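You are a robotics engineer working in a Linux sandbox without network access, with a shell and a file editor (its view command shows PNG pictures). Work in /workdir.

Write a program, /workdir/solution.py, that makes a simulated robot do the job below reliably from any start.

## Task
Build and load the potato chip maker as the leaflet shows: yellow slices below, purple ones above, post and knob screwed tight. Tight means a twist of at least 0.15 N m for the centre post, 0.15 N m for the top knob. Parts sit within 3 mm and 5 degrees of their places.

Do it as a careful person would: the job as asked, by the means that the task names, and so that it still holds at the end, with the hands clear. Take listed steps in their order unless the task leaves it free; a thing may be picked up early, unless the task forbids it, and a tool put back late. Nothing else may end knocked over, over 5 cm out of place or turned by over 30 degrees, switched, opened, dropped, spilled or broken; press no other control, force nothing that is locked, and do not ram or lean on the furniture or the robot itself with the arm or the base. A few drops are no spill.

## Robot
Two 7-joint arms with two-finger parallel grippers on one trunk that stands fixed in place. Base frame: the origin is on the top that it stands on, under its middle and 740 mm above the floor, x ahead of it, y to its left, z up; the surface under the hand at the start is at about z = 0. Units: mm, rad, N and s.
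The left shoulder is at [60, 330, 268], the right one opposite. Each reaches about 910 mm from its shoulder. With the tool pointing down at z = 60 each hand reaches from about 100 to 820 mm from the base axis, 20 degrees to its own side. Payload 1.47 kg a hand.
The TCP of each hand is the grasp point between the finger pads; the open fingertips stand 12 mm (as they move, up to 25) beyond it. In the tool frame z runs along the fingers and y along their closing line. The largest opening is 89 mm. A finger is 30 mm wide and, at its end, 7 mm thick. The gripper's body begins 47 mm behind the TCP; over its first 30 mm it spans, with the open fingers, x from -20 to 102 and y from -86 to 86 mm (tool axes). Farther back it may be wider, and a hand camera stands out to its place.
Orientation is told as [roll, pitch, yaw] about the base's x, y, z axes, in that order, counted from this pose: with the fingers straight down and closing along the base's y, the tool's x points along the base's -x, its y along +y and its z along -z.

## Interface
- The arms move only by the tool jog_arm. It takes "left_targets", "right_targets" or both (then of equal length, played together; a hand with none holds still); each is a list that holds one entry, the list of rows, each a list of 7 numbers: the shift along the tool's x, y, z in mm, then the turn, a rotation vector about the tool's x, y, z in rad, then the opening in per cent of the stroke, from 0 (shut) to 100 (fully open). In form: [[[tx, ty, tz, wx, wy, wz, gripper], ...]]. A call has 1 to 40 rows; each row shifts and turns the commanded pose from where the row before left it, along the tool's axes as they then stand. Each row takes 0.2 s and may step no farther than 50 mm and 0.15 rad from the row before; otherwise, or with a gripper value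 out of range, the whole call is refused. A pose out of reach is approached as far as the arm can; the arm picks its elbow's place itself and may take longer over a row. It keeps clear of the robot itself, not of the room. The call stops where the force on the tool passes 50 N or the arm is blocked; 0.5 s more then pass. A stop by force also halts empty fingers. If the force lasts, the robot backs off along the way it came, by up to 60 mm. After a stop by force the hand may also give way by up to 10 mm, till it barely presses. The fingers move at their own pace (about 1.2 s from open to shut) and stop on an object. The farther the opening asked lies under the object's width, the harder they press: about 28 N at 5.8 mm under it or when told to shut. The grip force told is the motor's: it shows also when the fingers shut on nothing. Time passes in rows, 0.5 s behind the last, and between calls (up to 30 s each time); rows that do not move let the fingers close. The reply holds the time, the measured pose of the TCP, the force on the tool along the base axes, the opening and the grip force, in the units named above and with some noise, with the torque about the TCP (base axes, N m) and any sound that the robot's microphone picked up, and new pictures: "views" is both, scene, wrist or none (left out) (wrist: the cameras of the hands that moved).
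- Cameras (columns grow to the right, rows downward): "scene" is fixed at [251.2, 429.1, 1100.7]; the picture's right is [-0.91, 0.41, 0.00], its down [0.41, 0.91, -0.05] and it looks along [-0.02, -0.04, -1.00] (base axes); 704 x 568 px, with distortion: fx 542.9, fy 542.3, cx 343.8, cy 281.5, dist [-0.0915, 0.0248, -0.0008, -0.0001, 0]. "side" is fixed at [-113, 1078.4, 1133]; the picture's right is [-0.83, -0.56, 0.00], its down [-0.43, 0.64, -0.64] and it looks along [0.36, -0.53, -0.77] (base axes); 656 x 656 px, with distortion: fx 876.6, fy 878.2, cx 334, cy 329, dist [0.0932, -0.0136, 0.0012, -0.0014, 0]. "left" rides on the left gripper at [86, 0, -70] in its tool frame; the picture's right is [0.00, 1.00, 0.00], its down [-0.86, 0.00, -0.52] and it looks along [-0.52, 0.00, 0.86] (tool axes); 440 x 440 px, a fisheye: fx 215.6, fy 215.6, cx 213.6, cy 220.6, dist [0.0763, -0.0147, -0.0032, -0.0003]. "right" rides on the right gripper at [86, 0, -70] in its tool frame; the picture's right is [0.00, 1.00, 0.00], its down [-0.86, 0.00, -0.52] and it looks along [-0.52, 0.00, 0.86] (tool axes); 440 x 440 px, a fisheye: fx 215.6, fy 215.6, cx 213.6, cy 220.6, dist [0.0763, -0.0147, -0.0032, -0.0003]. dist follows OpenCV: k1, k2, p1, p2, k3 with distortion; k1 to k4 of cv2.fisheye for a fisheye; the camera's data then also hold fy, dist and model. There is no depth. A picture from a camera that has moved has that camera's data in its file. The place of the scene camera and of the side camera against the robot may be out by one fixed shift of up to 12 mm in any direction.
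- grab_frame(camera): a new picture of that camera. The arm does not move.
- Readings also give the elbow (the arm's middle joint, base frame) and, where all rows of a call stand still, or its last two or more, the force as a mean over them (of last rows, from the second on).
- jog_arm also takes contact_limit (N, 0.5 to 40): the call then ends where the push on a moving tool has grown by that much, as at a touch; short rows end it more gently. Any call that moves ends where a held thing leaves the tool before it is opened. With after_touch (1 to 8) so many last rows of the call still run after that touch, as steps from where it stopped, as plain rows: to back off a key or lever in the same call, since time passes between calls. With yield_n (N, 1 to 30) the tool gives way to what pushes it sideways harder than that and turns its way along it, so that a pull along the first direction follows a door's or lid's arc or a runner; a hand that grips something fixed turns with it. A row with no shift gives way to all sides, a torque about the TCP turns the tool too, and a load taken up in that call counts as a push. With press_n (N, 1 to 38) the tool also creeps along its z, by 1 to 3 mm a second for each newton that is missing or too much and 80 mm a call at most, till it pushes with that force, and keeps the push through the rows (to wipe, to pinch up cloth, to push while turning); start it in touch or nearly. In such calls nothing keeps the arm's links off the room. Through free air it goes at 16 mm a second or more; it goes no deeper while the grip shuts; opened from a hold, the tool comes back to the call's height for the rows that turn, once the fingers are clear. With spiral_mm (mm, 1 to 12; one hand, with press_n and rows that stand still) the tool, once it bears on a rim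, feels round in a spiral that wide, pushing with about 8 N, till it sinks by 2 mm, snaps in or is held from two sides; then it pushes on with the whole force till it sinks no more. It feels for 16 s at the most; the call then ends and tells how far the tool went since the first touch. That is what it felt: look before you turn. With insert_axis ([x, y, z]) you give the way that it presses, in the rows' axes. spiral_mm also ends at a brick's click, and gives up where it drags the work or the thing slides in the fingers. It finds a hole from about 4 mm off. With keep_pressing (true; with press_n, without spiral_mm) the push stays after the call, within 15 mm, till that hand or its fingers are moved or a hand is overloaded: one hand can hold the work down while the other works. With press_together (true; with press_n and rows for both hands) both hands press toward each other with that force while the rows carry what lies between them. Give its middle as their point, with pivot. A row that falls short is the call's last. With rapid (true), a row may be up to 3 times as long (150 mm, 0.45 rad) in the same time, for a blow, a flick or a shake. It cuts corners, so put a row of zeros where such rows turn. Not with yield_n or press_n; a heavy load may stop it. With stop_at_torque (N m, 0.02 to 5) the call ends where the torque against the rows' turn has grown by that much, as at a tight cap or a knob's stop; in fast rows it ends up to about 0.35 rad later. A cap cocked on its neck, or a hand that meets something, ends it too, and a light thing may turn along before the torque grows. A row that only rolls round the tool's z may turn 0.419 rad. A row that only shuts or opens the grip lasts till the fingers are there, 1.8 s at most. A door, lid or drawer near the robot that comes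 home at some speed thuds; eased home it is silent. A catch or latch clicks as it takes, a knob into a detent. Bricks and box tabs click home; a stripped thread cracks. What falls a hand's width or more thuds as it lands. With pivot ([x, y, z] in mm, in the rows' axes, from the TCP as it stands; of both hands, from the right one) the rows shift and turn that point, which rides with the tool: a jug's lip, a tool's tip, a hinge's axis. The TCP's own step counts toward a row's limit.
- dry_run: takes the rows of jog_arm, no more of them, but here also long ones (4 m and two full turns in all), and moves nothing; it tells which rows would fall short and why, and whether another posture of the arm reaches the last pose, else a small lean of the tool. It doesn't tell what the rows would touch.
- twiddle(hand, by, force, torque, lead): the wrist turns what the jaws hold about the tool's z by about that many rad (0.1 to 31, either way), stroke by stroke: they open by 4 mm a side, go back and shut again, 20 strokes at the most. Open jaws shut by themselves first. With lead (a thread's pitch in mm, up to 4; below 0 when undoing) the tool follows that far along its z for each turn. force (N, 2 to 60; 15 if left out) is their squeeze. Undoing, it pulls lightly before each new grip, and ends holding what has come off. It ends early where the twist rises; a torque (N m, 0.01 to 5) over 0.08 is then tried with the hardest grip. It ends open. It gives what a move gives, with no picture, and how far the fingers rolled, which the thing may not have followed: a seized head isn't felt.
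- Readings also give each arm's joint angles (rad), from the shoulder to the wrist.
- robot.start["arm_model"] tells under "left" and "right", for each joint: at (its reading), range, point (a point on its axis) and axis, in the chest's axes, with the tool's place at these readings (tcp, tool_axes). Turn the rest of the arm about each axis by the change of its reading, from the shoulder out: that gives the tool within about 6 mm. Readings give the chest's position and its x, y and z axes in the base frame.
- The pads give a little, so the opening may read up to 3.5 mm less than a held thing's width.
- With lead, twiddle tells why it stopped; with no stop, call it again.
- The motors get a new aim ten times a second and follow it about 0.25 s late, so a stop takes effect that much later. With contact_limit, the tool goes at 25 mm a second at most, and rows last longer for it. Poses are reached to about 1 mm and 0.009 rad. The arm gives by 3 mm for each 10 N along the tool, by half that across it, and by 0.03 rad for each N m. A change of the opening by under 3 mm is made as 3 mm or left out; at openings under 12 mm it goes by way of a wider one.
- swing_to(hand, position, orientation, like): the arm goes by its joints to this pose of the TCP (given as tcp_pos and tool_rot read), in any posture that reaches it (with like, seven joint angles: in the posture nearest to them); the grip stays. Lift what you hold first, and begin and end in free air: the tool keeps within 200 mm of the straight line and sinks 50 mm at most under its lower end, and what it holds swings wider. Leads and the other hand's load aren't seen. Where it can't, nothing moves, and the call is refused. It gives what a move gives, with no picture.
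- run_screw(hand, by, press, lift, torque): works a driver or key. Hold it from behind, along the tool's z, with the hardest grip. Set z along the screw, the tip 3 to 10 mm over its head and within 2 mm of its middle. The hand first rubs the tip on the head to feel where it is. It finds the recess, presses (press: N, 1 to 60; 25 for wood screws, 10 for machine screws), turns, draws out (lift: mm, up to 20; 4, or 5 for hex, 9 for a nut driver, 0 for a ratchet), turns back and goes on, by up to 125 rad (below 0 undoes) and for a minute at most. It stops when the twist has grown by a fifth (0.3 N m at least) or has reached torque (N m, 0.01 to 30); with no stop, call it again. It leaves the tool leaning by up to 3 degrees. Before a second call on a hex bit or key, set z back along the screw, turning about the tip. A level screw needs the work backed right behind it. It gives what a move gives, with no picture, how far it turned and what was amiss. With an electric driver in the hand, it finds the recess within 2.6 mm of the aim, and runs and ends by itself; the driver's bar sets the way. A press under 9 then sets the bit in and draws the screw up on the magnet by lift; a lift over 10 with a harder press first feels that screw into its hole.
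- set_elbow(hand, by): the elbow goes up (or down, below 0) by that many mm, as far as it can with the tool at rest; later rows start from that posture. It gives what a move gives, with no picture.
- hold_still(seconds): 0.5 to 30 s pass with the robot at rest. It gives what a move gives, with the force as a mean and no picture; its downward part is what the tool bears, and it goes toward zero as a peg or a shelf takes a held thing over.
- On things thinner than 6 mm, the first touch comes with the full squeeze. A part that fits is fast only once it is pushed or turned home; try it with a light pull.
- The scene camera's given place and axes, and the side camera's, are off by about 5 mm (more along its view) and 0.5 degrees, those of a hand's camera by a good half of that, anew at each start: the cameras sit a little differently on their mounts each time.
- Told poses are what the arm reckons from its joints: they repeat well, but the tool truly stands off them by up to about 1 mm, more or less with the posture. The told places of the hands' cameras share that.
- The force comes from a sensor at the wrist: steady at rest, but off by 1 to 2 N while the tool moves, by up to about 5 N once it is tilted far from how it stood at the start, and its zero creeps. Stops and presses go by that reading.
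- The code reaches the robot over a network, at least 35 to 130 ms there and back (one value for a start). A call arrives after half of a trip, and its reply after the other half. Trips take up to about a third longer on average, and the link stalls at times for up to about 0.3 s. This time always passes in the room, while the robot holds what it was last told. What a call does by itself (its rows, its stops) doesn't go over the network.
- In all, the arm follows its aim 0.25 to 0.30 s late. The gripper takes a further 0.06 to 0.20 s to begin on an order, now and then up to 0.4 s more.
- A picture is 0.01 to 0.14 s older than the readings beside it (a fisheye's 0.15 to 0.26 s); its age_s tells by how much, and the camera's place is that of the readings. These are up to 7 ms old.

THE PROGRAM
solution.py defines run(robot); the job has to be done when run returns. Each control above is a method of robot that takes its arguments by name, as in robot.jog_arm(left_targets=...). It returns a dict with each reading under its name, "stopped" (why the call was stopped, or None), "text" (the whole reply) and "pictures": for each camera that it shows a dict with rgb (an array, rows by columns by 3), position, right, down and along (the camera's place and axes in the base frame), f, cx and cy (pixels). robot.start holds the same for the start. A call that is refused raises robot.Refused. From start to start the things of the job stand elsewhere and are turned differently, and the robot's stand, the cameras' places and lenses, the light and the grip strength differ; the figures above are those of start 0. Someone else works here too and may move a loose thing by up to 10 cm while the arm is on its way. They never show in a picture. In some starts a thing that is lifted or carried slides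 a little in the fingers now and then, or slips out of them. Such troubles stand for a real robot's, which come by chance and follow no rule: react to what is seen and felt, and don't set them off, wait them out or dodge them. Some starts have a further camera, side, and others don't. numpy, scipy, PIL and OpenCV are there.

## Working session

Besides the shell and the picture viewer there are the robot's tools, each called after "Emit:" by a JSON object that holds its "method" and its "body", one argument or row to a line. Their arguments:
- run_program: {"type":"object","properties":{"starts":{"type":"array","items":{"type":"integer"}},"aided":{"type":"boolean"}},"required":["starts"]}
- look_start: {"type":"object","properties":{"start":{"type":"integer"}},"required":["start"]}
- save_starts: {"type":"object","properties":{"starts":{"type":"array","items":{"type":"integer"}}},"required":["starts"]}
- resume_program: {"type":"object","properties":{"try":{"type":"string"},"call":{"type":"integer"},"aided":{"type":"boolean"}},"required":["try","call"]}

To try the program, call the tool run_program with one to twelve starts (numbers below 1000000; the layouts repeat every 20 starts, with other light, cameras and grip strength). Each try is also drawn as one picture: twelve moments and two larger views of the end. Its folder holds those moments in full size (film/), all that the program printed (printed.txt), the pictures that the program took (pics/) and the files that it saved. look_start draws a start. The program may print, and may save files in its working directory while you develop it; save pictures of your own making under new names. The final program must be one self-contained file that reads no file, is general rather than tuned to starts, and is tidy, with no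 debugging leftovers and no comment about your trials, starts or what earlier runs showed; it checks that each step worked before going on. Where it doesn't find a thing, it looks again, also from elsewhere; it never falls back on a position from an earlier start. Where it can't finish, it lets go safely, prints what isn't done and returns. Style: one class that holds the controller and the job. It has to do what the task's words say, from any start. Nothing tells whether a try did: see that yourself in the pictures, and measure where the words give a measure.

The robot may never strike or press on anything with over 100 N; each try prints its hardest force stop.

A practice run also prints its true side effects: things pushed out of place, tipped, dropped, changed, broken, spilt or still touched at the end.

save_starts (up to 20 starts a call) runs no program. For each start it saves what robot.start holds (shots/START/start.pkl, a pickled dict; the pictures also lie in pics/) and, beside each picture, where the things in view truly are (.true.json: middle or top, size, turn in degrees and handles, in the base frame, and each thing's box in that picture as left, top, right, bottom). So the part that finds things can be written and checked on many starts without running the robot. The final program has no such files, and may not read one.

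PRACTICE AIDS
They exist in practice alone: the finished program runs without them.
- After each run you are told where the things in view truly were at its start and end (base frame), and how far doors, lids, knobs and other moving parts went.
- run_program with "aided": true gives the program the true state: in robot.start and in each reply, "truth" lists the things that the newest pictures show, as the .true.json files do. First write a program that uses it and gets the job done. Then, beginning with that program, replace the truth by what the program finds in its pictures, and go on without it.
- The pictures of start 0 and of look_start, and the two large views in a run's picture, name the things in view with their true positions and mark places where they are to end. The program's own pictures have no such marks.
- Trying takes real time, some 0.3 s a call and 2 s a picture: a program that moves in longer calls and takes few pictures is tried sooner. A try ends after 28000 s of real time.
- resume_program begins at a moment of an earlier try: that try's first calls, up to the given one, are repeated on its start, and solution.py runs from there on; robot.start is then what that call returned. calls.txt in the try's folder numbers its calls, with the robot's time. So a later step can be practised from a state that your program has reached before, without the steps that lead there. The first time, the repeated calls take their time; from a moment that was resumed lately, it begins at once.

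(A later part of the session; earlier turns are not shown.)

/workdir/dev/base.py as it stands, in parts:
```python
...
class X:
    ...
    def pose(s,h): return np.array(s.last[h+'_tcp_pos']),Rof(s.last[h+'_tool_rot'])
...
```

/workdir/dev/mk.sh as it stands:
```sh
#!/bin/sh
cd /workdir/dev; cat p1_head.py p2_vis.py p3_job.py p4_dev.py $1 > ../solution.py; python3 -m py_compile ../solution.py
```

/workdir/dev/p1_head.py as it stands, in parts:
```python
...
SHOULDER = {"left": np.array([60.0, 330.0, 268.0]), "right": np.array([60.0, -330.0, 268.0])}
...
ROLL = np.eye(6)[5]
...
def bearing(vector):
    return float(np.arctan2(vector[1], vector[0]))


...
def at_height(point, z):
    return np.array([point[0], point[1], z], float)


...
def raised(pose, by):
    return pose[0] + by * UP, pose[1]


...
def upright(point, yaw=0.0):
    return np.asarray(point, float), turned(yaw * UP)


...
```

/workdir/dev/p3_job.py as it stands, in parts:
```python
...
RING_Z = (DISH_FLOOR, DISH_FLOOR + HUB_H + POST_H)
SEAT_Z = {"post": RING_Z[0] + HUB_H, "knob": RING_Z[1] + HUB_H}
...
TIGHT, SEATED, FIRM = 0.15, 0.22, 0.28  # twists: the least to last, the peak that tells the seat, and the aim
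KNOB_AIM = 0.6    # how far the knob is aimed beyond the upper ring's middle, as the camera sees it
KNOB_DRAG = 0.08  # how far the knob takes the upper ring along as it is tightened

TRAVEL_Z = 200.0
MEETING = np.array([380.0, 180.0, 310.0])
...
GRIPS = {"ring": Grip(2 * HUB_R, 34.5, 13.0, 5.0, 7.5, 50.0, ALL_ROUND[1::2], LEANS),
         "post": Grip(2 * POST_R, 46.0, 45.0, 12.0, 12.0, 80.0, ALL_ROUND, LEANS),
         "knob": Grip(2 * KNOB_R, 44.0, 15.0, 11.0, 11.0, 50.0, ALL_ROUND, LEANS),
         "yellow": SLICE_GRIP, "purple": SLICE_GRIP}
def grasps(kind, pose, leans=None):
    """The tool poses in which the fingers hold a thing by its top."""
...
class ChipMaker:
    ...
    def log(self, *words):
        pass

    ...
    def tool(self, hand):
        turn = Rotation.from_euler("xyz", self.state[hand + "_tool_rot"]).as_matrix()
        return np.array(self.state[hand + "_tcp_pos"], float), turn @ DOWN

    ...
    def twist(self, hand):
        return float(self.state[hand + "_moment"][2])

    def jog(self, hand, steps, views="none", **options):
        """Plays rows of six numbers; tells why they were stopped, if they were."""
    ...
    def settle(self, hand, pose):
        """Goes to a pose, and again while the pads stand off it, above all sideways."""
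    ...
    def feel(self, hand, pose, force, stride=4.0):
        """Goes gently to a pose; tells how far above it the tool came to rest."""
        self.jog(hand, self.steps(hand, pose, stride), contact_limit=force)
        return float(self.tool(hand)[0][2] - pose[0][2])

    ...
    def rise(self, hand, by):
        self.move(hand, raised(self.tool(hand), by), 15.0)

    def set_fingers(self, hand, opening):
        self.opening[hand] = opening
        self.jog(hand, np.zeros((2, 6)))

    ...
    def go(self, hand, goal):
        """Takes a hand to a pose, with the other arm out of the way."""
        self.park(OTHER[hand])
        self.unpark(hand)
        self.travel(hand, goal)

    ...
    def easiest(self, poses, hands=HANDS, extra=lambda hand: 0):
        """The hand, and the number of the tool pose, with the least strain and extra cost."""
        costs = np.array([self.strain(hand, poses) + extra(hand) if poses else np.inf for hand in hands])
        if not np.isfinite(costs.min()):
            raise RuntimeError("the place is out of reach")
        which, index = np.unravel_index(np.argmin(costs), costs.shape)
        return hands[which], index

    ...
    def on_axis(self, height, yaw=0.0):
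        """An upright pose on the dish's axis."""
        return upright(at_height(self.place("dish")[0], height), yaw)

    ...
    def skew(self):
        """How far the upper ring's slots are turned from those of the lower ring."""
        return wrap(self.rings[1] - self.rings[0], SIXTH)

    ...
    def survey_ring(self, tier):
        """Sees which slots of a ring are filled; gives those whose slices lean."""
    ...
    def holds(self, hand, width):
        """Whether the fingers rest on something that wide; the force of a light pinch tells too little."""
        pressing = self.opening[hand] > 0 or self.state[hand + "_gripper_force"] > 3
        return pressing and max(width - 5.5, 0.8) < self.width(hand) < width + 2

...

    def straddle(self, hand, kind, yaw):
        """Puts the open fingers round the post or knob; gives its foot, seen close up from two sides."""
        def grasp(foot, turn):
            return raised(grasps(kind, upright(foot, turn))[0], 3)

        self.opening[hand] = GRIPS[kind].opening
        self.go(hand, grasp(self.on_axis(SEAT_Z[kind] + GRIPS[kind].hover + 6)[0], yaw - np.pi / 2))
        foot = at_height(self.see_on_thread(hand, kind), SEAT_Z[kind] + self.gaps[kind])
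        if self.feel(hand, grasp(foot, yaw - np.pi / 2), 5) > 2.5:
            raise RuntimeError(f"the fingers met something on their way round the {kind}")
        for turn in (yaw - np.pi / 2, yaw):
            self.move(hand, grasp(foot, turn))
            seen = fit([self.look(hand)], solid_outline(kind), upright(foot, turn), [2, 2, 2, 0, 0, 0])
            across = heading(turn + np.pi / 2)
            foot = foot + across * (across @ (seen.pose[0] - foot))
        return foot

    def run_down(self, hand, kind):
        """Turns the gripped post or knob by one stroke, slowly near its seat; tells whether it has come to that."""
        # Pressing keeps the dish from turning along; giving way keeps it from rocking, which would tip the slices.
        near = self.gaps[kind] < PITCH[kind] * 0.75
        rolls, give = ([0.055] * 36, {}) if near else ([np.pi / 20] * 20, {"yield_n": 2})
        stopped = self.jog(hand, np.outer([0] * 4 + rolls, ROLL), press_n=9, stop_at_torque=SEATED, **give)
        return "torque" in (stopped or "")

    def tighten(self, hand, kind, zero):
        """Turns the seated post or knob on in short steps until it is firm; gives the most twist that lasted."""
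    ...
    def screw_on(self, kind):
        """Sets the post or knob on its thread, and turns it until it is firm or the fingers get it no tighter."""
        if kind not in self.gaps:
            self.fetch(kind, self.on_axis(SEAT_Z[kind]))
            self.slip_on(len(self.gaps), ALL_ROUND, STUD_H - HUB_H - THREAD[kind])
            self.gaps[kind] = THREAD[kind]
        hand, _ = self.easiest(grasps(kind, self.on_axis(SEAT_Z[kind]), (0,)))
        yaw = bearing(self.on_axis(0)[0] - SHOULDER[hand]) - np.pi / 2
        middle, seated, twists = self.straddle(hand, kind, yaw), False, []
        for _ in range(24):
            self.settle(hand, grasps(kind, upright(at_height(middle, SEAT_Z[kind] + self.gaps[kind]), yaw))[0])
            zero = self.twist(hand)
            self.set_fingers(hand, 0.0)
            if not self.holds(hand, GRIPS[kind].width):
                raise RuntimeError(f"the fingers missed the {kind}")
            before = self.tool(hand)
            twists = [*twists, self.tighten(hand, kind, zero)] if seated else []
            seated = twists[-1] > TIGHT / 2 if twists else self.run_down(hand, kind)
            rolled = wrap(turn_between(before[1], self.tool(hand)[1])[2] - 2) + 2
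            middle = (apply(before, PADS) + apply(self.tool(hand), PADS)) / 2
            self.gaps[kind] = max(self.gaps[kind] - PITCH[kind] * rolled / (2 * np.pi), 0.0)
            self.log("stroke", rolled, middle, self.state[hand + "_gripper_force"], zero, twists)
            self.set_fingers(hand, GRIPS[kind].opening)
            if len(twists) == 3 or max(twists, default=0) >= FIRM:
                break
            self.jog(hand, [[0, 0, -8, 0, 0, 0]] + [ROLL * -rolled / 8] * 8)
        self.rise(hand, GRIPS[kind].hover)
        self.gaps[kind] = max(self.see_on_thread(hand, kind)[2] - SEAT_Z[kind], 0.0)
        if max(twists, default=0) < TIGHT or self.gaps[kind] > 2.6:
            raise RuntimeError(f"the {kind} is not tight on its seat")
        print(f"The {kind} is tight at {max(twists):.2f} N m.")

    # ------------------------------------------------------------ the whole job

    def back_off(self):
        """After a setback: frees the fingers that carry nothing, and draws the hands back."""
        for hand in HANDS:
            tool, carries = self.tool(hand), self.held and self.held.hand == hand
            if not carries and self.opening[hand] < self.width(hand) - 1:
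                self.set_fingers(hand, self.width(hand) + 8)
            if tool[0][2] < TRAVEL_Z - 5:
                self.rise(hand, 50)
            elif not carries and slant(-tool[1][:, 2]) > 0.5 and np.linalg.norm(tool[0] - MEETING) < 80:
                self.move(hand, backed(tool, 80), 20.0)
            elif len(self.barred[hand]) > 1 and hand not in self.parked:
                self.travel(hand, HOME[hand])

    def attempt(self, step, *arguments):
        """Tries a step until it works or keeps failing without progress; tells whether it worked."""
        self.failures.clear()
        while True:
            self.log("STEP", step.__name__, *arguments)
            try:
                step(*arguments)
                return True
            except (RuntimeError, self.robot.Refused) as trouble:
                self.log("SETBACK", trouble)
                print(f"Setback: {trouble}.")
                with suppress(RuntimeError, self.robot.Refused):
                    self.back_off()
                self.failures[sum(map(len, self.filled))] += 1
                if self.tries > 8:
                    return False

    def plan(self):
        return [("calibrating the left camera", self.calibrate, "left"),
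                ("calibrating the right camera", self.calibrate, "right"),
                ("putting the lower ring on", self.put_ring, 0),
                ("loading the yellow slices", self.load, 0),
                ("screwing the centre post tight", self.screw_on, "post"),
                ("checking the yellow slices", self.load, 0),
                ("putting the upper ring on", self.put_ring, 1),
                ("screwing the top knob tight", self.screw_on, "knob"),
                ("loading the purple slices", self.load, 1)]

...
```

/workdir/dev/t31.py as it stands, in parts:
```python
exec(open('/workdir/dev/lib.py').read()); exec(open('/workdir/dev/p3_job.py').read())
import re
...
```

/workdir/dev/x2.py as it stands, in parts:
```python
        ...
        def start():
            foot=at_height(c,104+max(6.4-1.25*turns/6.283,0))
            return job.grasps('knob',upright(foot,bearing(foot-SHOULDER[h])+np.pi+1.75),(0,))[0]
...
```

Emit:
{"method": "run_program", "body": {
  "starts": [960,961,962,963,964,965,966,967,968,969]
}}

```text
start 960: the program ran to its end; ended at 980 s after 617 calls; force stops 0; side effects: none; picture: runs/122_start960/film.png
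truly, at the start (base frame, mm): drip dish middle [322.0, 311.0, 21.0], turned 58.0 degrees; slotted ring middle [239.0, -54.0, 13.0], turned -89.0 degrees; yellow potato slice middle [214.0, 578.0, 28.0], turned -93.0 degrees; yellow potato slice middle [258.0, 576.0, 28.0], turned -93.0 degrees; yellow potato slice middle [302.0, 574.0, 28.0], turned -93.0 degrees; yellow potato slice middle [346.0, 571.0, 28.0], turned -93.0 degrees; yellow potato slice middle [390.0, 569.0, 28.0], turned -93.0 degrees; yellow potato slice middle [434.0, 566.0, 28.0], turned -93.0 degrees; slotted ring middle [389.0, 37.0, 13.0], turned -89.0 degrees; purple potato slice middle [218.0, 658.0, 28.0], turned -93.0 degrees; purple potato slice middle [262.0, 656.0, 28.0], turned -93.0 degrees; purple potato slice middle [306.0, 653.0, 28.0], turned -93.0 degrees; purple potato slice middle [350.0, 651.0, 28.0], turned -93.0 degrees; purple potato slice middle [394.0, 649.0, 28.0], turned -93.0 degrees; purple potato slice middle [438.0, 646.0, 28.0], turned -93.0 degrees; centre post middle [405.0, -93.0, 49.0], turned 91.0 degrees
truly, at the end (base frame, mm): drip dish middle [322.0, 311.0, 21.0], turned 58.0 degrees; slotted ring middle [323.0, 311.0, 19.0], turned -31.0 degrees; yellow potato slice middle [366.0, 285.0, 35.0], turned 149.0 degrees; yellow potato slice middle [367.0, 335.0, 35.0], turned -152.0 degrees; yellow potato slice middle [322.0, 262.0, 35.0], turned 88.0 degrees; yellow potato slice middle [324.0, 362.0, 35.0], turned -92.0 degrees; yellow potato slice middle [279.0, 288.0, 35.0], turned -152.0 degrees; yellow potato slice middle [281.0, 337.0, 35.0], turned 148.0 degrees; slotted ring middle [322.0, 311.0, 95.0], turned -29.0 degrees; purple potato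 slice middle [367.0, 288.0, 111.0], turned 151.0 degrees; purple potato slice middle [365.0, 338.0, 111.0], turned -150.0 degrees; purple potato slice middle [324.0, 261.0, 111.0], turned 91.0 degrees; purple potato slice middle [321.0, 360.0, 111.0], turned -89.0 degrees; purple potato slice middle [279.0, 286.0, 111.0], turned -149.0 degrees; purple potato slice middle [279.0, 336.0, 111.0], turned 151.0 degrees; centre post middle [322.0, 311.0, 72.0], turned 141.0 degrees
The post is tight at 0.46 N m.
Setback: the ring slipped out of the fingers.
The knob is tight at 0.28 N m.
Setback: the purple slice slipped out of the fingers.

start 961: the program ran to its end; ended at 924 s after 590 calls; force stops 0; side effects: none; picture: runs/122_start961/film.png
truly, at the start (base frame, mm): drip dish middle [347.0, 353.0, 21.0], turned 86.0 degrees; slotted ring middle [247.0, -131.0, 13.0], turned -84.0 degrees; yellow potato slice middle [213.0, 646.0, 28.0], turned -104.0 degrees; yellow potato slice middle [255.0, 636.0, 28.0], turned -104.0 degrees; yellow potato slice middle [298.0, 625.0, 28.0], turned -104.0 degrees; yellow potato slice middle [341.0, 614.0, 28.0], turned -104.0 degrees; yellow potato slice middle [383.0, 603.0, 28.0], turned -104.0 degrees; yellow potato slice middle [426.0, 593.0, 28.0], turned -104.0 degrees; slotted ring middle [387.0, -26.0, 13.0], turned -84.0 degrees; purple potato slice middle [232.0, 724.0, 28.0], turned -104.0 degrees; purple potato slice middle [275.0, 713.0, 28.0], turned -104.0 degrees; purple potato slice middle [318.0, 702.0, 28.0], turned -104.0 degrees; purple potato slice middle [360.0, 692.0, 28.0], turned -104.0 degrees; purple potato slice middle [403.0, 681.0, 28.0], turned -104.0 degrees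; purple potato slice middle [446.0, 670.0, 28.0], turned -104.0 degrees; centre post middle [415.0, -154.0, 49.0], turned 96.0 degrees
truly, at the end (base frame, mm): drip dish middle [346.0, 353.0, 21.0], turned 86.0 degrees; slotted ring middle [347.0, 354.0, 95.0], turned -23.0 degrees; yellow potato slice middle [392.0, 334.0, 35.0], turned 156.0 degrees; yellow potato slice middle [387.0, 384.0, 35.0], turned -144.0 degrees; yellow potato slice middle [351.0, 303.0, 35.0], turned 96.0 degrees; yellow potato slice middle [340.0, 404.0, 35.0], turned -84.0 degrees; yellow potato slice middle [306.0, 325.0, 35.0], turned -144.0 degrees; yellow potato slice middle [301.0, 374.0, 35.0], turned 156.0 degrees; slotted ring middle [346.0, 354.0, 19.0], turned -24.0 degrees; purple potato slice middle [392.0, 334.0, 111.0], turned 156.0 degrees; purple potato slice middle [387.0, 385.0, 111.0], turned -143.0 degrees; purple potato slice middle [353.0, 304.0, 111.0], turned 96.0 degrees; purple potato slice middle [340.0, 404.0, 111.0], turned -84.0 degrees; purple potato slice middle [306.0, 324.0, 111.0], turned -143.0 degrees; purple potato slice middle [301.0, 374.0, 111.0], turned 156.0 degrees; centre post middle [346.0, 353.0, 72.0], turned 146.0 degrees
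The post is tight at 0.32 N m.
Setback: the upper ring has turned on its stud.
Setback: the knob was moved.
The knob is tight at 0.29 N m.

start 962: the program ran to its end; ended at 1032 s after 651 calls; force stops 0; side effects: none; picture: runs/122_start962/film.png
truly, at the start (base frame, mm): drip dish middle [326.0, -33.0, 21.0], turned -166.0 degrees; slotted ring middle [243.0, -446.0, 13.0], turned -79.0 degrees; yellow potato slice middle [217.0, 248.0, 28.0], turned -85.0 degrees; yellow potato slice middle [261.0, 252.0, 28.0], turned -85.0 degrees; yellow potato slice middle [305.0, 256.0, 28.0], turned -85.0 degrees; yellow potato slice middle [349.0, 259.0, 28.0], turned -85.0 degrees; yellow potato slice middle [393.0, 263.0, 28.0], turned -85.0 degrees; yellow potato slice middle [437.0, 267.0, 28.0], turned -85.0 degrees; slotted ring middle [373.0, -329.0, 13.0], turned -79.0 degrees; purple potato slice middle [211.0, 328.0, 28.0], turned -85.0 degrees; purple potato slice middle [254.0, 332.0, 28.0], turned -85.0 degrees; purple potato slice middle [298.0, 335.0, 28.0], turned -85.0 degrees; purple potato slice middle [342.0, 339.0, 28.0], turned -85.0 degrees; purple potato slice middle [386.0, 343.0, 28.0], turned -85.0 degrees; purple potato slice middle [430.0, 346.0, 28.0], turned -85.0 degrees; centre post middle [412.0, -453.0, 49.0], turned 101.0 degrees
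truly, at the end (base frame, mm): drip dish middle [326.0, -33.0, 21.0], turned -166.0 degrees; slotted ring middle [326.0, -33.0, 19.0], turned 42.0 degrees; yellow potato slice middle [337.0, -83.0, 35.0], turned -78.0 degrees; yellow potato slice middle [375.0, -49.0, 35.0], turned -18.0 degrees; yellow potato slice middle [363.0, -1.0, 35.0], turned 42.0 degrees; yellow potato slice middle [279.0, -17.0, 35.0], turned -18.0 degrees; yellow potato slice middle [316.0, 16.0, 35.0], turned -78.0 degrees; yellow potato slice middle [288.0, -67.0, 35.0], turned 42.0 degrees; slotted ring middle [326.0, -33.0, 95.0], turned -18.0 degrees; purple potato slice middle [337.0, -83.0, 111.0], turned 103.0 degrees; purple potato slice middle [372.0, -48.0, 111.0], turned -18.0 degrees; purple potato slice middle [287.0, -67.0, 111.0], turned 42.0 degrees; purple potato slice middle [361.0, 0.0, 111.0], turned 42.0 degrees; purple potato slice middle [277.0, -18.0, 111.0], turned -18.0 degrees; purple potato slice middle [315.0, 18.0, 111.0], turned -78.0 degrees; centre post middle [326.0, -33.0, 72.0], turned -179.0 degrees
Setback: the yellow slice slipped out of the fingers.
The post is tight at 0.43 N m.
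The knob is tight at 0.32 N m.

start 963: the program ran to its end; ended at 854 s after 538 calls; force stops 0; side effects: none; picture: runs/122_start963/film.png
truly, at the start (base frame, mm): drip dish middle [284.0, 331.0, 21.0], turned -132.0 degrees; slotted ring middle [181.0, -161.0, 13.0], turned -89.0 degrees; yellow potato slice middle [178.0, 624.0, 28.0], turned -96.0 degrees; yellow potato slice middle [222.0, 619.0, 28.0], turned -96.0 degrees; yellow potato slice middle [265.0, 615.0, 28.0], turned -96.0 degrees; yellow potato slice middle [309.0, 610.0, 28.0], turned -96.0 degrees; yellow potato slice middle [353.0, 606.0, 28.0], turned -96.0 degrees; yellow potato slice middle [397.0, 601.0, 28.0], turned -96.0 degrees; slotted ring middle [329.0, -68.0, 13.0], turned -89.0 degrees; purple potato slice middle [186.0, 704.0, 28.0], turned -96.0 degrees; purple potato slice middle [230.0, 699.0, 28.0], turned -96.0 degrees; purple potato slice middle [274.0, 694.0, 28.0], turned -96.0 degrees; purple potato slice middle [317.0, 690.0, 28.0], turned -96.0 degrees; purple potato slice middle [361.0, 685.0, 28.0], turned -96.0 degrees; purple potato slice middle [405.0, 681.0, 28.0], turned -96.0 degrees; centre post middle [346.0, -198.0, 49.0], turned 91.0 degrees
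truly, at the end (base frame, mm): drip dish middle [282.0, 332.0, 21.0], turned -132.0 degrees; slotted ring middle [283.0, 332.0, 95.0], turned -89.0 degrees; yellow potato slice middle [326.0, 359.0, 35.0], turned -149.0 degrees; yellow potato slice middle [328.0, 309.0, 35.0], turned 151.0 degrees; yellow potato slice middle [282.0, 383.0, 35.0], turned -89.0 degrees; yellow potato slice middle [284.0, 283.0, 35.0], turned 91.0 degrees; yellow potato slice middle [238.0, 307.0, 35.0], turned -149.0 degrees; yellow potato slice middle [238.0, 358.0, 35.0], turned 151.0 degrees; slotted ring middle [283.0, 333.0, 19.0], turned -29.0 degrees; purple potato slice middle [327.0, 307.0, 111.0], turned 151.0 degrees; purple potato slice middle [326.0, 359.0, 111.0], turned -149.0 degrees; purple potato slice middle [281.0, 383.0, 111.0], turned -89.0 degrees; purple potato slice middle [284.0, 281.0, 111.0], turned 91.0 degrees; purple potato slice middle [240.0, 357.0, 111.0], turned 151.0 degrees; purple potato slice middle [241.0, 308.0, 111.0], turned -149.0 degrees; centre post middle [282.0, 332.0, 72.0], turned 141.0 degrees
The post is tight at 0.37 N m.
The knob is tight at 0.29 N m.

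start 964: the program ran to its end; ended at 953 s after 571 calls; force stops 0; side effects: none; picture: runs/122_start964/film.png
truly, at the start (base frame, mm): drip dish middle [342.0, 1.0, 21.0], turned -159.0 degrees; slotted ring middle [269.0, -412.0, 13.0], turned -92.0 degrees; yellow potato slice middle [224.0, 361.0, 28.0], turned -108.0 degrees; yellow potato slice middle [266.0, 347.0, 28.0], turned -108.0 degrees; yellow potato slice middle [308.0, 334.0, 28.0], turned -108.0 degrees; yellow potato slice middle [350.0, 321.0, 28.0], turned -108.0 degrees; yellow potato slice middle [392.0, 307.0, 28.0], turned -108.0 degrees; yellow potato slice middle [433.0, 294.0, 28.0], turned -108.0 degrees; slotted ring middle [422.0, -327.0, 13.0], turned -92.0 degrees; purple potato slice middle [248.0, 437.0, 28.0], turned -108.0 degrees; purple potato slice middle [290.0, 424.0, 28.0], turned -108.0 degrees; purple potato slice middle [332.0, 410.0, 28.0], turned -108.0 degrees; purple potato slice middle [374.0, 397.0, 28.0], turned -108.0 degrees; purple potato slice middle [416.0, 383.0, 28.0], turned -108.0 degrees; purple potato slice middle [458.0, 370.0, 28.0], turned -108.0 degrees; centre post middle [432.0, -458.0, 49.0], turned 88.0 degrees
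truly, at the end (base frame, mm): drip dish middle [343.0, 2.0, 21.0], turned -159.0 degrees; slotted ring middle [343.0, 2.0, 95.0], turned -18.0 degrees; yellow potato slice middle [352.0, -45.0, 35.0], turned 101.0 degrees; yellow potato slice middle [389.0, -13.0, 35.0], turned 160.0 degrees; yellow potato slice middle [381.0, 35.0, 35.0], turned -139.0 degrees; yellow potato slice middle [306.0, -30.0, 35.0], turned 40.0 degrees; yellow potato slice middle [334.0, 50.0, 35.0], turned 100.0 degrees; yellow potato slice middle [297.0, 18.0, 35.0], turned 160.0 degrees; slotted ring middle [343.0, 2.0, 19.0], turned -20.0 degrees; purple potato slice middle [354.0, -46.0, 111.0], turned 102.0 degrees; purple potato slice middle [391.0, -14.0, 111.0], turned 162.0 degrees; purple potato slice middle [306.0, -33.0, 111.0], turned 42.0 degrees; purple potato slice middle [381.0, 37.0, 111.0], turned -138.0 degrees; purple potato slice middle [296.0, 17.0, 111.0], turned 162.0 degrees; purple potato slice middle [333.0, 49.0, 111.0], turned 102.0 degrees; top knob middle [343.0, 2.0, 118.0], turned 76.0 degrees
The post is tight at 0.31 N m.
The knob is tight at 0.29 N m.

start 965: the program ran to its end; ended at 977 s after 629 calls; force stops 0; side effects: none; picture: runs/122_start965/film.png
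truly, at the start (base frame, mm): drip dish middle [281.0, 147.0, 21.0], turned 54.0 degrees; slotted ring middle [234.0, -209.0, 13.0], turned -93.0 degrees; yellow potato slice middle [173.0, 512.0, 28.0], turned -98.0 degrees; yellow potato slice middle [217.0, 506.0, 28.0], turned -98.0 degrees; yellow potato slice middle [260.0, 500.0, 28.0], turned -98.0 degrees; yellow potato slice middle [304.0, 494.0, 28.0], turned -98.0 degrees; yellow potato slice middle [348.0, 488.0, 28.0], turned -98.0 degrees; yellow potato slice middle [391.0, 482.0, 28.0], turned -98.0 degrees; slotted ring middle [390.0, -128.0, 13.0], turned -93.0 degrees; purple potato slice middle [184.0, 591.0, 28.0], turned -98.0 degrees; purple potato slice middle [228.0, 585.0, 28.0], turned -98.0 degrees; purple potato slice middle [271.0, 579.0, 28.0], turned -98.0 degrees; purple potato slice middle [315.0, 573.0, 28.0], turned -98.0 degrees; purple potato slice middle [358.0, 567.0, 28.0], turned -98.0 degrees; purple potato slice middle [402.0, 561.0, 28.0], turned -98.0 degrees; centre post middle [397.0, -259.0, 49.0], turned 87.0 degrees
truly, at the end (base frame, mm): drip dish middle [281.0, 146.0, 21.0], turned 55.0 degrees; slotted ring middle [281.0, 145.0, 95.0], turned -64.0 degrees; yellow potato slice middle [329.0, 139.0, 35.0], turned 173.0 degrees; yellow potato slice middle [299.0, 98.0, 35.0], turned 112.0 degrees; yellow potato slice middle [249.0, 105.0, 35.0], turned 53.0 degrees; yellow potato slice middle [311.0, 185.0, 35.0], turned -128.0 degrees; yellow potato slice middle [229.0, 152.0, 35.0], turned 173.0 degrees; yellow potato slice middle [262.0, 191.0, 35.0], turned 112.0 degrees; slotted ring middle [281.0, 146.0, 19.0], turned -68.0 degrees; purple potato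 slice middle [302.0, 102.0, 111.0], turned -64.0 degrees; purple potato slice middle [330.0, 142.0, 111.0], turned 176.0 degrees; purple potato slice middle [253.0, 103.0, 111.0], turned 56.0 degrees; purple potato slice middle [309.0, 187.0, 111.0], turned -124.0 degrees; purple potato slice middle [232.0, 149.0, 111.0], turned 176.0 degrees; purple potato slice middle [259.0, 188.0, 111.0], turned 116.0 degrees; centre post middle [281.0, 146.0, 72.0], turned 138.0 degrees
The post is tight at 0.29 N m.
The knob is tight at 0.32 N m.
Setback: the purple slice slipped out of the fingers.

start 966: the program ran to its end; ended at 966 s after 576 calls; force stops 0; side effects: none; picture: runs/122_start966/film.png
truly, at the start (base frame, mm): drip dish middle [289.0, -122.0, 21.0], turned 165.0 degrees; slotted ring middle [158.0, -586.0, 13.0], turned -104.0 degrees; yellow potato slice middle [190.0, 77.0, 28.0], turned -92.0 degrees; yellow potato slice middle [234.0, 75.0, 28.0], turned -92.0 degrees; yellow potato slice middle [278.0, 74.0, 28.0], turned -92.0 degrees; yellow potato slice middle [322.0, 73.0, 28.0], turned -92.0 degrees; yellow potato slice middle [366.0, 72.0, 28.0], turned -92.0 degrees; yellow potato slice middle [410.0, 71.0, 28.0], turned -92.0 degrees; slotted ring middle [325.0, -535.0, 13.0], turned -104.0 degrees; purple potato slice middle [192.0, 157.0, 28.0], turned -92.0 degrees; purple potato slice middle [236.0, 155.0, 28.0], turned -92.0 degrees; purple potato slice middle [280.0, 154.0, 28.0], turned -92.0 degrees; purple potato slice middle [324.0, 153.0, 28.0], turned -92.0 degrees; purple potato slice middle [368.0, 152.0, 28.0], turned -92.0 degrees; purple potato slice middle [412.0, 151.0, 28.0], turned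 -92.0 degrees; centre post middle [308.0, -665.0, 49.0], turned 76.0 degrees
truly, at the end (base frame, mm): drip dish middle [289.0, -122.0, 21.0], turned 165.0 degrees; slotted ring middle [288.0, -122.0, 19.0], turned 27.0 degrees; yellow potato slice middle [286.0, -172.0, 35.0], turned -93.0 degrees; yellow potato slice middle [329.0, -148.0, 35.0], turned -33.0 degrees; yellow potato slice middle [242.0, -145.0, 35.0], turned 27.0 degrees; yellow potato slice middle [331.0, -100.0, 35.0], turned 27.0 degrees; yellow potato slice middle [246.0, -95.0, 35.0], turned -33.0 degrees; yellow potato slice middle [291.0, -71.0, 35.0], turned -93.0 degrees; slotted ring middle [289.0, -121.0, 95.0], turned -33.0 degrees; purple potato slice middle [332.0, -149.0, 111.0], turned -33.0 degrees; purple potato slice middle [287.0, -170.0, 111.0], turned -93.0 degrees; purple potato slice middle [333.0, -99.0, 111.0], turned 27.0 degrees; purple potato slice middle [243.0, -145.0, 111.0], turned 27.0 degrees; purple potato slice middle [292.0, -69.0, 111.0], turned -93.0 degrees; purple potato slice middle [246.0, -93.0, 111.0], turned -33.0 degrees; centre post middle [289.0, -122.0, 72.0], turned 155.0 degrees
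The post is tight at 0.33 N m.
The knob is tight at 0.38 N m.

start 967: the program ran to its end; ended at 1019 s after 640 calls; force stops 0; side effects: none; picture: runs/122_start967/film.png
truly, at the start (base frame, mm): drip dish middle [338.0, -75.0, 21.0], turned -14.0 degrees; slotted ring middle [259.0, -514.0, 13.0], turned -85.0 degrees; yellow potato slice middle [215.0, 209.0, 28.0], turned -83.0 degrees; yellow potato slice middle [259.0, 215.0, 28.0], turned -83.0 degrees; yellow potato slice middle [302.0, 220.0, 28.0], turned -83.0 degrees; yellow potato slice middle [346.0, 226.0, 28.0], turned -83.0 degrees; yellow potato slice middle [390.0, 231.0, 28.0], turned -83.0 degrees; yellow potato slice middle [433.0, 236.0, 28.0], turned -83.0 degrees; slotted ring middle [401.0, -411.0, 13.0], turned -85.0 degrees; purple potato slice middle [205.0, 289.0, 28.0], turned -83.0 degrees; purple potato slice middle [249.0, 294.0, 28.0], turned -83.0 degrees; purple potato slice middle [292.0, 299.0, 28.0], turned -83.0 degrees; purple potato slice middle [336.0, 305.0, 28.0], turned -83.0 degrees; purple potato slice middle [380.0, 310.0, 28.0], turned -83.0 degrees; purple potato slice middle [423.0, 316.0, 28.0], turned -83.0 degrees; centre post middle [427.0, -540.0, 49.0], turned 95.0 degrees
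truly, at the end (base frame, mm): drip dish middle [338.0, -74.0, 21.0], turned -14.0 degrees; slotted ring middle [338.0, -74.0, 19.0], turned 35.0 degrees; yellow potato slice middle [385.0, -96.0, 35.0], turned -25.0 degrees; yellow potato slice middle [343.0, -124.0, 35.0], turned -85.0 degrees; yellow potato slice middle [296.0, -103.0, 35.0], turned 34.0 degrees; yellow potato slice middle [378.0, -46.0, 35.0], turned 34.0 degrees; yellow potato slice middle [292.0, -52.0, 35.0], turned -25.0 degrees; yellow potato slice middle [334.0, -23.0, 35.0], turned -85.0 degrees; slotted ring middle [339.0, -74.0, 95.0], turned -25.0 degrees; purple potato slice middle [385.0, -96.0, 111.0], turned 155.0 degrees; purple potato slice middle [343.0, -124.0, 111.0], turned -86.0 degrees; purple potato slice middle [379.0, -46.0, 111.0], turned 35.0 degrees; purple potato slice middle [298.0, -102.0, 111.0], turned 34.0 degrees; purple potato slice middle [292.0, -51.0, 111.0], turned -25.0 degrees; purple potato slice middle [334.0, -22.0, 111.0], turned -85.0 degrees; centre post middle [338.0, -74.0, 72.0], turned 145.0 degrees
The post is tight at 0.35 N m.
The knob is tight at 0.33 N m.
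Setback: the purple slice slipped out of the fingers.

start 968: the program ran to its end; ended at 973 s after 578 calls; force stops 0; side effects: none; picture: runs/122_start968/film.png
truly, at the start (base frame, mm): drip dish middle [330.0, 0.0, 21.0], turned 86.0 degrees; slotted ring middle [234.0, -375.0, 13.0], turned -87.0 degrees; yellow potato slice middle [245.0, 340.0, 28.0], turned -82.0 degrees; yellow potato slice middle [288.0, 346.0, 28.0], turned -82.0 degrees; yellow potato slice middle [332.0, 352.0, 28.0], turned -82.0 degrees; yellow potato slice middle [376.0, 358.0, 28.0], turned -82.0 degrees; yellow potato slice middle [419.0, 364.0, 28.0], turned -82.0 degrees; yellow potato slice middle [463.0, 370.0, 28.0], turned -82.0 degrees; slotted ring middle [380.0, -278.0, 13.0], turned -87.0 degrees; purple potato slice middle [234.0, 419.0, 28.0], turned -82.0 degrees; purple potato slice middle [278.0, 425.0, 28.0], turned -82.0 degrees; purple potato slice middle [321.0, 431.0, 28.0], turned -82.0 degrees; purple potato slice middle [365.0, 437.0, 28.0], turned -82.0 degrees; purple potato slice middle [408.0, 443.0, 28.0], turned -82.0 degrees; purple potato slice middle [452.0, 449.0, 28.0], turned -82.0 degrees; centre post middle [401.0, -407.0, 49.0], turned 93.0 degrees
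truly, at the end (base frame, mm): drip dish middle [329.0, 0.0, 21.0], turned 86.0 degrees; slotted ring middle [330.0, 1.0, 19.0], turned -20.0 degrees; yellow potato slice middle [378.0, -17.0, 35.0], turned 159.0 degrees; yellow potato slice middle [338.0, -48.0, 35.0], turned -80.0 degrees; yellow potato slice middle [368.0, 32.0, 35.0], turned 39.0 degrees; yellow potato slice middle [293.0, -31.0, 35.0], turned -140.0 degrees; yellow potato slice middle [322.0, 50.0, 35.0], turned -80.0 degrees; yellow potato slice middle [283.0, 18.0, 35.0], turned -20.0 degrees; slotted ring middle [329.0, 0.0, 95.0], turned -19.0 degrees; purple potato slice middle [340.0, -50.0, 111.0], turned 101.0 degrees; purple potato slice middle [378.0, -17.0, 111.0], turned 161.0 degrees; purple potato slice middle [291.0, -32.0, 111.0], turned 41.0 degrees; purple potato slice middle [368.0, 34.0, 111.0], turned -139.0 degrees; purple potato slice middle [284.0, 17.0, 111.0], turned 161.0 degrees; purple potato slice middle [320.0, 48.0, 111.0], turned 101.0 degrees; centre post middle [329.0, 0.0, 72.0], turned 143.0 degrees
The post is tight at 0.41 N m.
The knob is tight at 0.32 N m.

start 969: the program ran to its end; ended at 918 s after 579 calls; force stops 0; side effects: none; picture: runs/122_start969/film.png
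truly, at the start (base frame, mm): drip dish middle [357.0, 194.0, 21.0], turned -19.0 degrees; slotted ring middle [270.0, -244.0, 13.0], turned -100.0 degrees; yellow potato slice middle [225.0, 488.0, 28.0], turned -101.0 degrees; yellow potato slice middle [269.0, 480.0, 28.0], turned -101.0 degrees; yellow potato slice middle [312.0, 471.0, 28.0], turned -101.0 degrees; yellow potato slice middle [355.0, 463.0, 28.0], turned -101.0 degrees; yellow potato slice middle [398.0, 455.0, 28.0], turned -101.0 degrees; yellow potato slice middle [442.0, 447.0, 28.0], turned -101.0 degrees; slotted ring middle [434.0, -182.0, 13.0], turned -100.0 degrees; purple potato slice middle [240.0, 566.0, 28.0], turned -101.0 degrees; purple potato slice middle [284.0, 558.0, 28.0], turned -101.0 degrees; purple potato slice middle [327.0, 550.0, 28.0], turned -101.0 degrees; purple potato slice middle [370.0, 542.0, 28.0], turned -101.0 degrees; purple potato slice middle [413.0, 534.0, 28.0], turned -101.0 degrees; purple potato slice middle [457.0, 525.0, 28.0], turned -101.0 degrees; centre post middle [425.0, -313.0, 49.0], turned 80.0 degrees
truly, at the end (base frame, mm): drip dish middle [357.0, 195.0, 21.0], turned -19.0 degrees; slotted ring middle [357.0, 196.0, 95.0], turned -59.0 degrees; yellow potato slice middle [409.0, 201.0, 35.0], turned -174.0 degrees; yellow potato slice middle [388.0, 155.0, 35.0], turned 126.0 degrees; yellow potato slice middle [338.0, 150.0, 35.0], turned 65.0 degrees; yellow potato slice middle [379.0, 243.0, 35.0], turned -114.0 degrees; yellow potato slice middle [309.0, 190.0, 35.0], turned -174.0 degrees; yellow potato slice middle [330.0, 235.0, 35.0], turned 126.0 degrees; slotted ring middle [358.0, 195.0, 19.0], turned -54.0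 degrees; purple potato slice middle [408.0, 197.0, 111.0], turned -178.0 degrees; purple potato slice middle [384.0, 152.0, 111.0], turned 122.0 degrees; purple potato slice middle [382.0, 241.0, 111.0], turned -118.0 degrees; purple potato slice middle [333.0, 151.0, 111.0], turned 62.0 degrees; purple potato slice middle [332.0, 238.0, 111.0], turned 122.0 degrees; purple potato slice middle [308.0, 195.0, 111.0], turned -179.0 degrees; centre post middle [357.0, 195.0, 72.0], turned 127.0 degrees
The post is tight at 0.31 N m.
The knob is tight at 0.30 N m.
Not done: lining up the rings' slots, for the knob has taken the upper ring along.
```

```bash
cd /workdir; ls -lt dev/p3_*.bak | head -12; grep -n -i "line_up\|lineup\|def .*align\|skew" dev/p3_lineup.bak; python3 - <<'EOF'
import cv2
im=cv2.imread('/workdir/start0/pics/000_scene.png'); print(im.shape)
EOF
ls v | head -50
```

```text
-rw-r--r-- 1 agent agent 57500 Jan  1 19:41 dev/p3_v11.bak
-rw-r--r-- 1 agent agent 57438 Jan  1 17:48 dev/p3_v10.bak
-rw-r--r-- 1 agent agent 58481 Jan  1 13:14 dev/p3_lineup.bak
-rw-r--r-- 1 agent agent 56002 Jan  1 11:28 dev/p3_v9.bak
-rw-r--r-- 1 agent agent 50644 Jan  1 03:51 dev/p3_v8.bak
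-rw-r--r-- 1 agent agent 48508 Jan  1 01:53 dev/p3_v7.bak
-rw-r--r-- 1 agent agent 46842 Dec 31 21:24 dev/p3_v6.bak
-rw-r--r-- 1 agent agent 46536 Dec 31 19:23 dev/p3_v5.bak
-rw-r--r-- 1 agent agent 44649 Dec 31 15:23 dev/p3_v4.bak
-rw-r--r-- 1 agent agent 30546 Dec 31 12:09 dev/p3_v3.bak
-rw-r--r-- 1 agent agent 30795 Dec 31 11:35 dev/p3_v2.bak
-rw-r--r-- 1 agent agent 26569 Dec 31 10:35 dev/p3_v1.bak
376:    def skew(self):
817:        if tier and abs(self.skew() - KNOB_DRAG) > 0.035 and self.tries < 4:
987:        self.log("ring turned", by, self.skew(), self.state[hand + "_contact_force"], self.state[hand + "_moment"])
991:    def line_up(self):
996:        self.log("skew", np.degrees(self.skew()))
997:        if abs(self.skew()) > 0.075 and self.tries < 4:
998:            self.turn_upper_ring(self.skew() - KNOB_DRAG)
1000:        if abs(self.skew()) > np.radians(5):
1044:                ("checking the upper ring under the tight knob", self.line_up),
(568, 704, 3)
a.png
a714.png
b.png
b31.png
c31.png
d22.png
e816.png
ends.png
k1.png
k2.png
k3.png
k4.png
k5.png
leaf.png
p919.png
post412.png
post412b.png
post412c.png
scenes0.png
scenes12.png
scenes18.png
scenes6.png
sides.png
slid.png
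stud.png
walls.png
```

```bash
cd /workdir; sed -n '962,1003p' dev/p3_lineup.bak; grep -l "ring turned" runs/*/log.txt | head; for f in $(grep -l "ring turned" runs/*/log.txt); do echo $f; grep "skew\|ring turned\|twist\|SETBACK" $f | tail -22 | cut -c1-150; done | head -90
```

```text
            self.set_fingers(hand, GRIPS[kind].width + 10)
            stops = stops + 1 if tight else 0
            if stops == 2:
                break
            self.jog(hand, [[0, 0, -8, 0, 0, 0]] + [[0, 0, 0, 0, 0, -rolled / 8]] * 8)
        self.rise(hand, GRIPS[kind].hover)
        self.gaps[kind] = max(self.see_on_thread(hand, kind)[2] - SEAT_Z[kind], 0.0)
        if stops < 2 or self.gaps[kind] > 2.6:
            raise RuntimeError(f"the {kind} is not tight on its seat")

    def turn_upper_ring(self, by):
        """Eases the knob by a quarter turn, and turns the ring under it clockwise by its hub."""
        hand, yaw = self.screwing_hand("knob")
        middle = self.straddle(hand, "knob", yaw)
        yaw += wrap(self.rings[1] - yaw, SIXTH) - 2 * SIXTH
        self.clasp(hand, "knob", middle, yaw)
        self.roll(hand, [0] * 4 + [-np.pi / 72] * 36, press_n=9)
        self.set_fingers(hand, GRIPS["ring"].opening)
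        foot = at_height(middle, RING_Z[1])
        hub = grasps("ring", upright(foot, yaw + SIXTH))[0]
        self.settle(hand, raised(hub, 15))
        if self.feel(hand, hub, 5) > 2.5:
            raise RuntimeError("the fingers met something on their way round the ring")
        self.clasp(hand, "ring", foot, yaw + SIXTH)
        self.rings[1] -= self.roll(hand, [by / 20] * 20, stop_at_torque=TIGHT / 2)[0]
        self.log("ring turned", by, self.skew(), self.state[hand + "_contact_force"], self.state[hand + "_moment"])
        self.set_fingers(hand, GRIPS["ring"].opening)
        self.rise(hand, HUB_H + GRIPS["knob"].hover)

    def line_up(self):
        """Sees to it that the upper ring's slots are still above those of the lower ring under the tight knob."""
        if self.tries:
            self.screw_on("knob")
        self.survey_ring(1)
        self.log("skew", np.degrees(self.skew()))
        if abs(self.skew()) > 0.075 and self.tries < 4:
            self.turn_upper_ring(self.skew() - KNOB_DRAG)
            raise RuntimeError("the knob has taken the upper ring along")
        if abs(self.skew()) > np.radians(5):
            print("Not done: lining up the slots of the two rings.")

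    # ------------------------------------------------------------ the whole job
runs/081_start816/log.txt
runs/081_start816/log.txt
[3 912.9] skew -9.96
[24 953.6] ring turned -0.22 0.05 [-1.1, 0.2, -0.4] [-0.05, -0.13, 0.02]
[26 956.5] SETBACK the knob has taken the upper ring along
[49 997.9] skew 3.5
```

View /workdir/v/leaf.png

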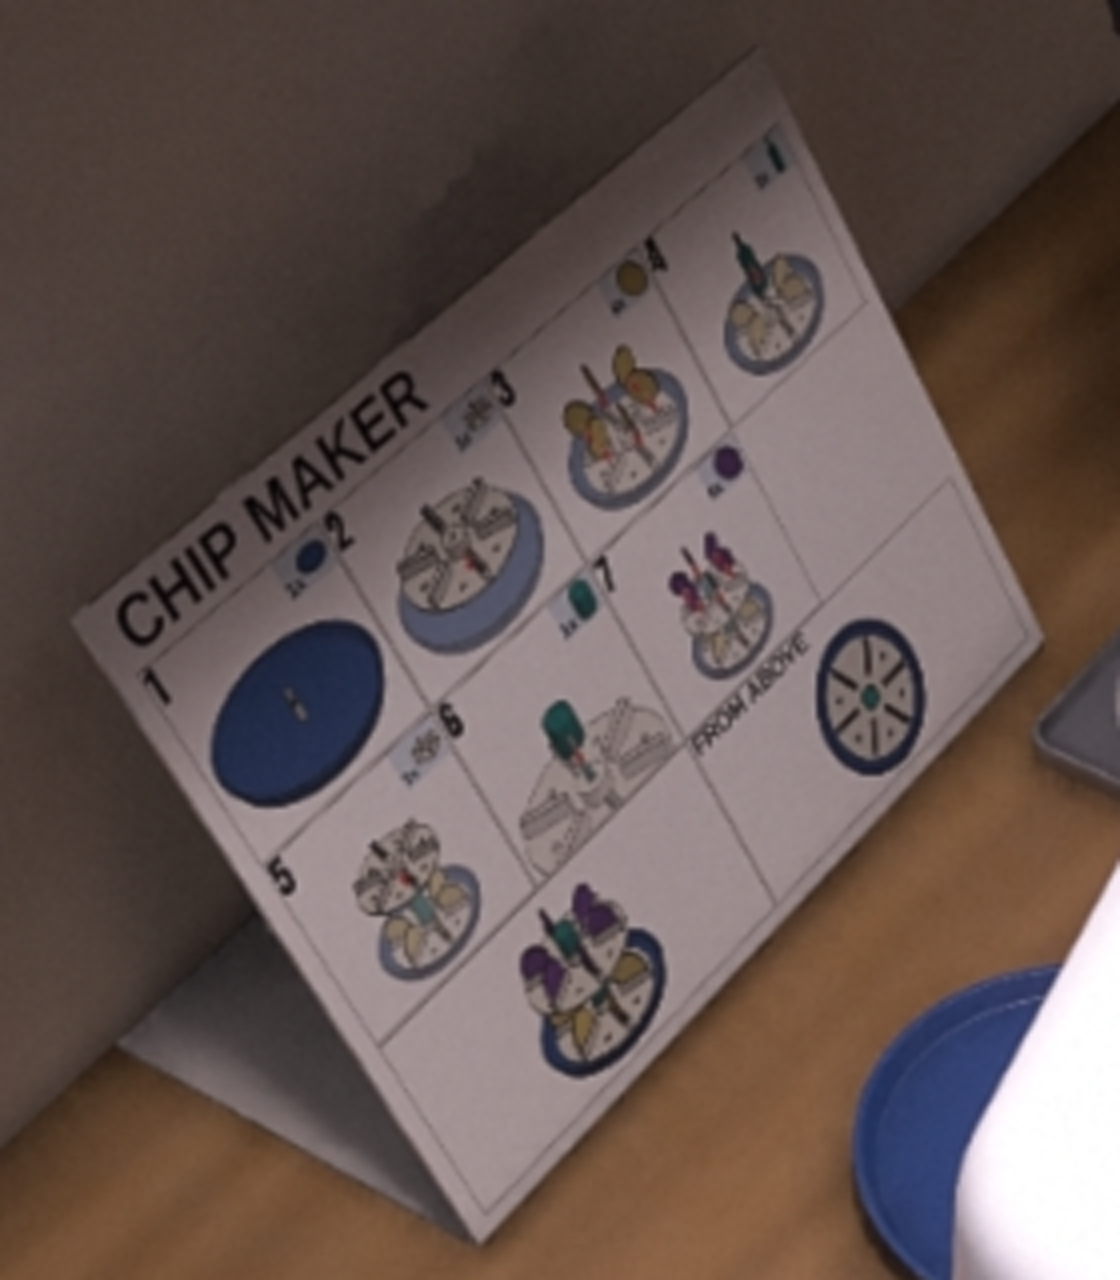

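```bash
cd /workdir; cp dev/p3_job.py dev/p3_v12.bak; python3 - <<'EOF'
p='dev/p3_job.py'; t=open(p).read()
def sub(a,b):
    global t
    assert t.count(a)==1,a
    t=t.replace(a,b)
sub('''    def straddle(self, hand, kind, yaw):
        """Puts the open fingers round the post or knob; gives its foot, seen close up from two sides."""
        def grasp(foot, turn):
            return raised(grasps(kind, upright(foot, turn))[0], 3)

''','''    def straddle(self, kind):
        """Puts open fingers round the post or knob; gives their hand and yaw, and its foot as seen from two sides."""
        def grasp(foot, turn):
            return raised(grasps(kind, upright(foot, turn))[0], 3)

        hand, _ = self.easiest(grasps(kind, self.on_axis(SEAT_Z[kind]), (0,)))
        yaw = bearing(self.on_axis(0)[0] - SHOULDER[hand]) - np.pi / 2
''')
sub('''            foot = foot + across * (across @ (seen.pose[0] - foot))
        return foot
''','''            foot = foot + across * (across @ (seen.pose[0] - foot))
        return hand, yaw, foot

    def clasp(self, hand, kind, grasp):
        """Closes the fingers on a part on the dish's axis; gives the twist that the sensor told before."""
        self.settle(hand, grasp)
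        zero = self.twist(hand)
        self.set_fingers(hand, 0.0)
        if not self.holds(hand, GRIPS[kind].width):
            raise RuntimeError(f"the fingers missed the {kind}")
        return zero
''')
sub('''        hand, _ = self.easiest(grasps(kind, self.on_axis(SEAT_Z[kind]), (0,)))
        yaw = bearing(self.on_axis(0)[0] - SHOULDER[hand]) - np.pi / 2
        middle, seated, twists = self.straddle(hand, kind, yaw), False, []
        for _ in range(24):
            self.settle(hand, grasps(kind, upright(at_height(middle, SEAT_Z[kind] + self.gaps[kind]), yaw))[0])
            zero = self.twist(hand)
            self.set_fingers(hand, 0.0)
            if not self.holds(hand, GRIPS[kind].width):
                raise RuntimeError(f"the fingers missed the {kind}")
            before = self.tool(hand)
''','''        (hand, yaw, middle), seated, twists = self.straddle(kind), False, []
        for _ in range(24):
            foot = at_height(middle, SEAT_Z[kind] + self.gaps[kind])
            zero = self.clasp(hand, kind, grasps(kind, upright(foot, yaw))[0])
            before = self.tool(hand)
''')
sub('''        print(f"The {kind} is tight at {max(twists):.2f} N m.")
''','''        print(f"The {kind} is tight at {max(twists):.2f} N m.")

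    def reset_upper_ring(self):
        """Eases the knob by a quarter turn, and turns the ring under it by its hub to where it was put."""
        hand, yaw, middle = self.straddle("knob")
        self.clasp(hand, "knob", grasps("knob", upright(middle, yaw - np.pi / 2))[0])
        self.jog(hand, np.outer([0] * 4 + [-np.pi / 72] * 36, ROLL), press_n=9)
        self.log("eased", self.state[hand + "_moment"], self.state[hand + "_contact_force"])
        self.set_fingers(hand, GRIPS["knob"].opening)
        self.survey_ring(1)
        self.log("skew eased", np.degrees(self.skew()))
        hubs = grasps("ring", self.on_axis(RING_Z[1], self.rings[1]), (0,))
        hub = hubs[self.easiest(hubs, (hand,))[1]]
        self.opening[hand] = GRIPS["ring"].opening
        self.go(hand, raised(hub, GRIPS["ring"].hover))
        self.settle(hand, raised(hub, 40))
        if self.feel(hand, hub, 5) > 2.5:
            raise RuntimeError("the fingers met something on their way round the ring")
        self.clasp(hand, "ring", hub)
        self.log("hub", self.state[hand + "_contact_force"])
        self.jog(hand, [ROLL * (self.skew() - KNOB_DRAG) / 10] * 10, stop_at_torque=TIGHT / 2)
        self.set_fingers(hand, GRIPS["ring"].opening)
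        self.rise(hand, GRIPS["ring"].hover)

    def fasten_knob(self):
        """Screws the knob tight, and anew if that has turned the upper ring's slots from above the lower ones."""
        self.screw_on("knob")
        self.survey_ring(1)
        self.log("skew", np.degrees(self.skew()))
        if abs(self.skew()) > MOST_SKEW and self.tries < 4:
            self.reset_upper_ring()
            raise RuntimeError("the knob has taken the upper ring along")
''')
sub('''self.screw_on, "knob"),''','''self.fasten_knob),''')
sub('''as it is tightened
''','''as it is tightened
MOST_SKEW = 0.08  # how far the slots of the two rings may be turned from each other
''')
open(p,'w').write(t)
EOF
cat > dev/h_line.py <<'EOF'


def dev_hook(job):
    spy = job.robot
    def summary(tag):
        seen = {}
        for camera in [c for c in ('scene', 'side', 'left', 'right') if c in spy.start['pictures']]:
            for t in spy.r.grab_frame(camera=camera)['truth']: seen[t['name'][:6], round(t['centre'][0] / 8), round(t['centre'][1] / 8), t['centre'][2]] = t
        T = list(seen.values())
        print(tag, 'yellow', [t['tilt'] for t in T if 'yellow' in t['name']], [(t['name'][-4:], *map(int, t['centre']), int(t['yaw'])) for t in T if t['name'][-4:] in ('dish', 'knob', 'ring', 'post') and t['centre'][2] > 15])
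    screw_on, reset, plan = job.screw_on, job.reset_upper_ring, job.plan
    def screw(kind):
        global MOST_SKEW
        MOST_SKEW = 0.0 if kind == 'knob' and not job.tries else 0.08
        screw_on(kind); summary(kind)
    def again():
        print('skew', round(np.degrees(job.skew()), 1)); reset(); summary('reset')
    job.screw_on, job.reset_upper_ring = screw, again
    screw.__name__ = 'screw_on'
    job.plan = lambda: plan()[:8]
EOF
sh dev/mk.sh h_line.py; awk 'length>120' dev/p3_job.py | grep -v self.log
```

```text
(no output)
```

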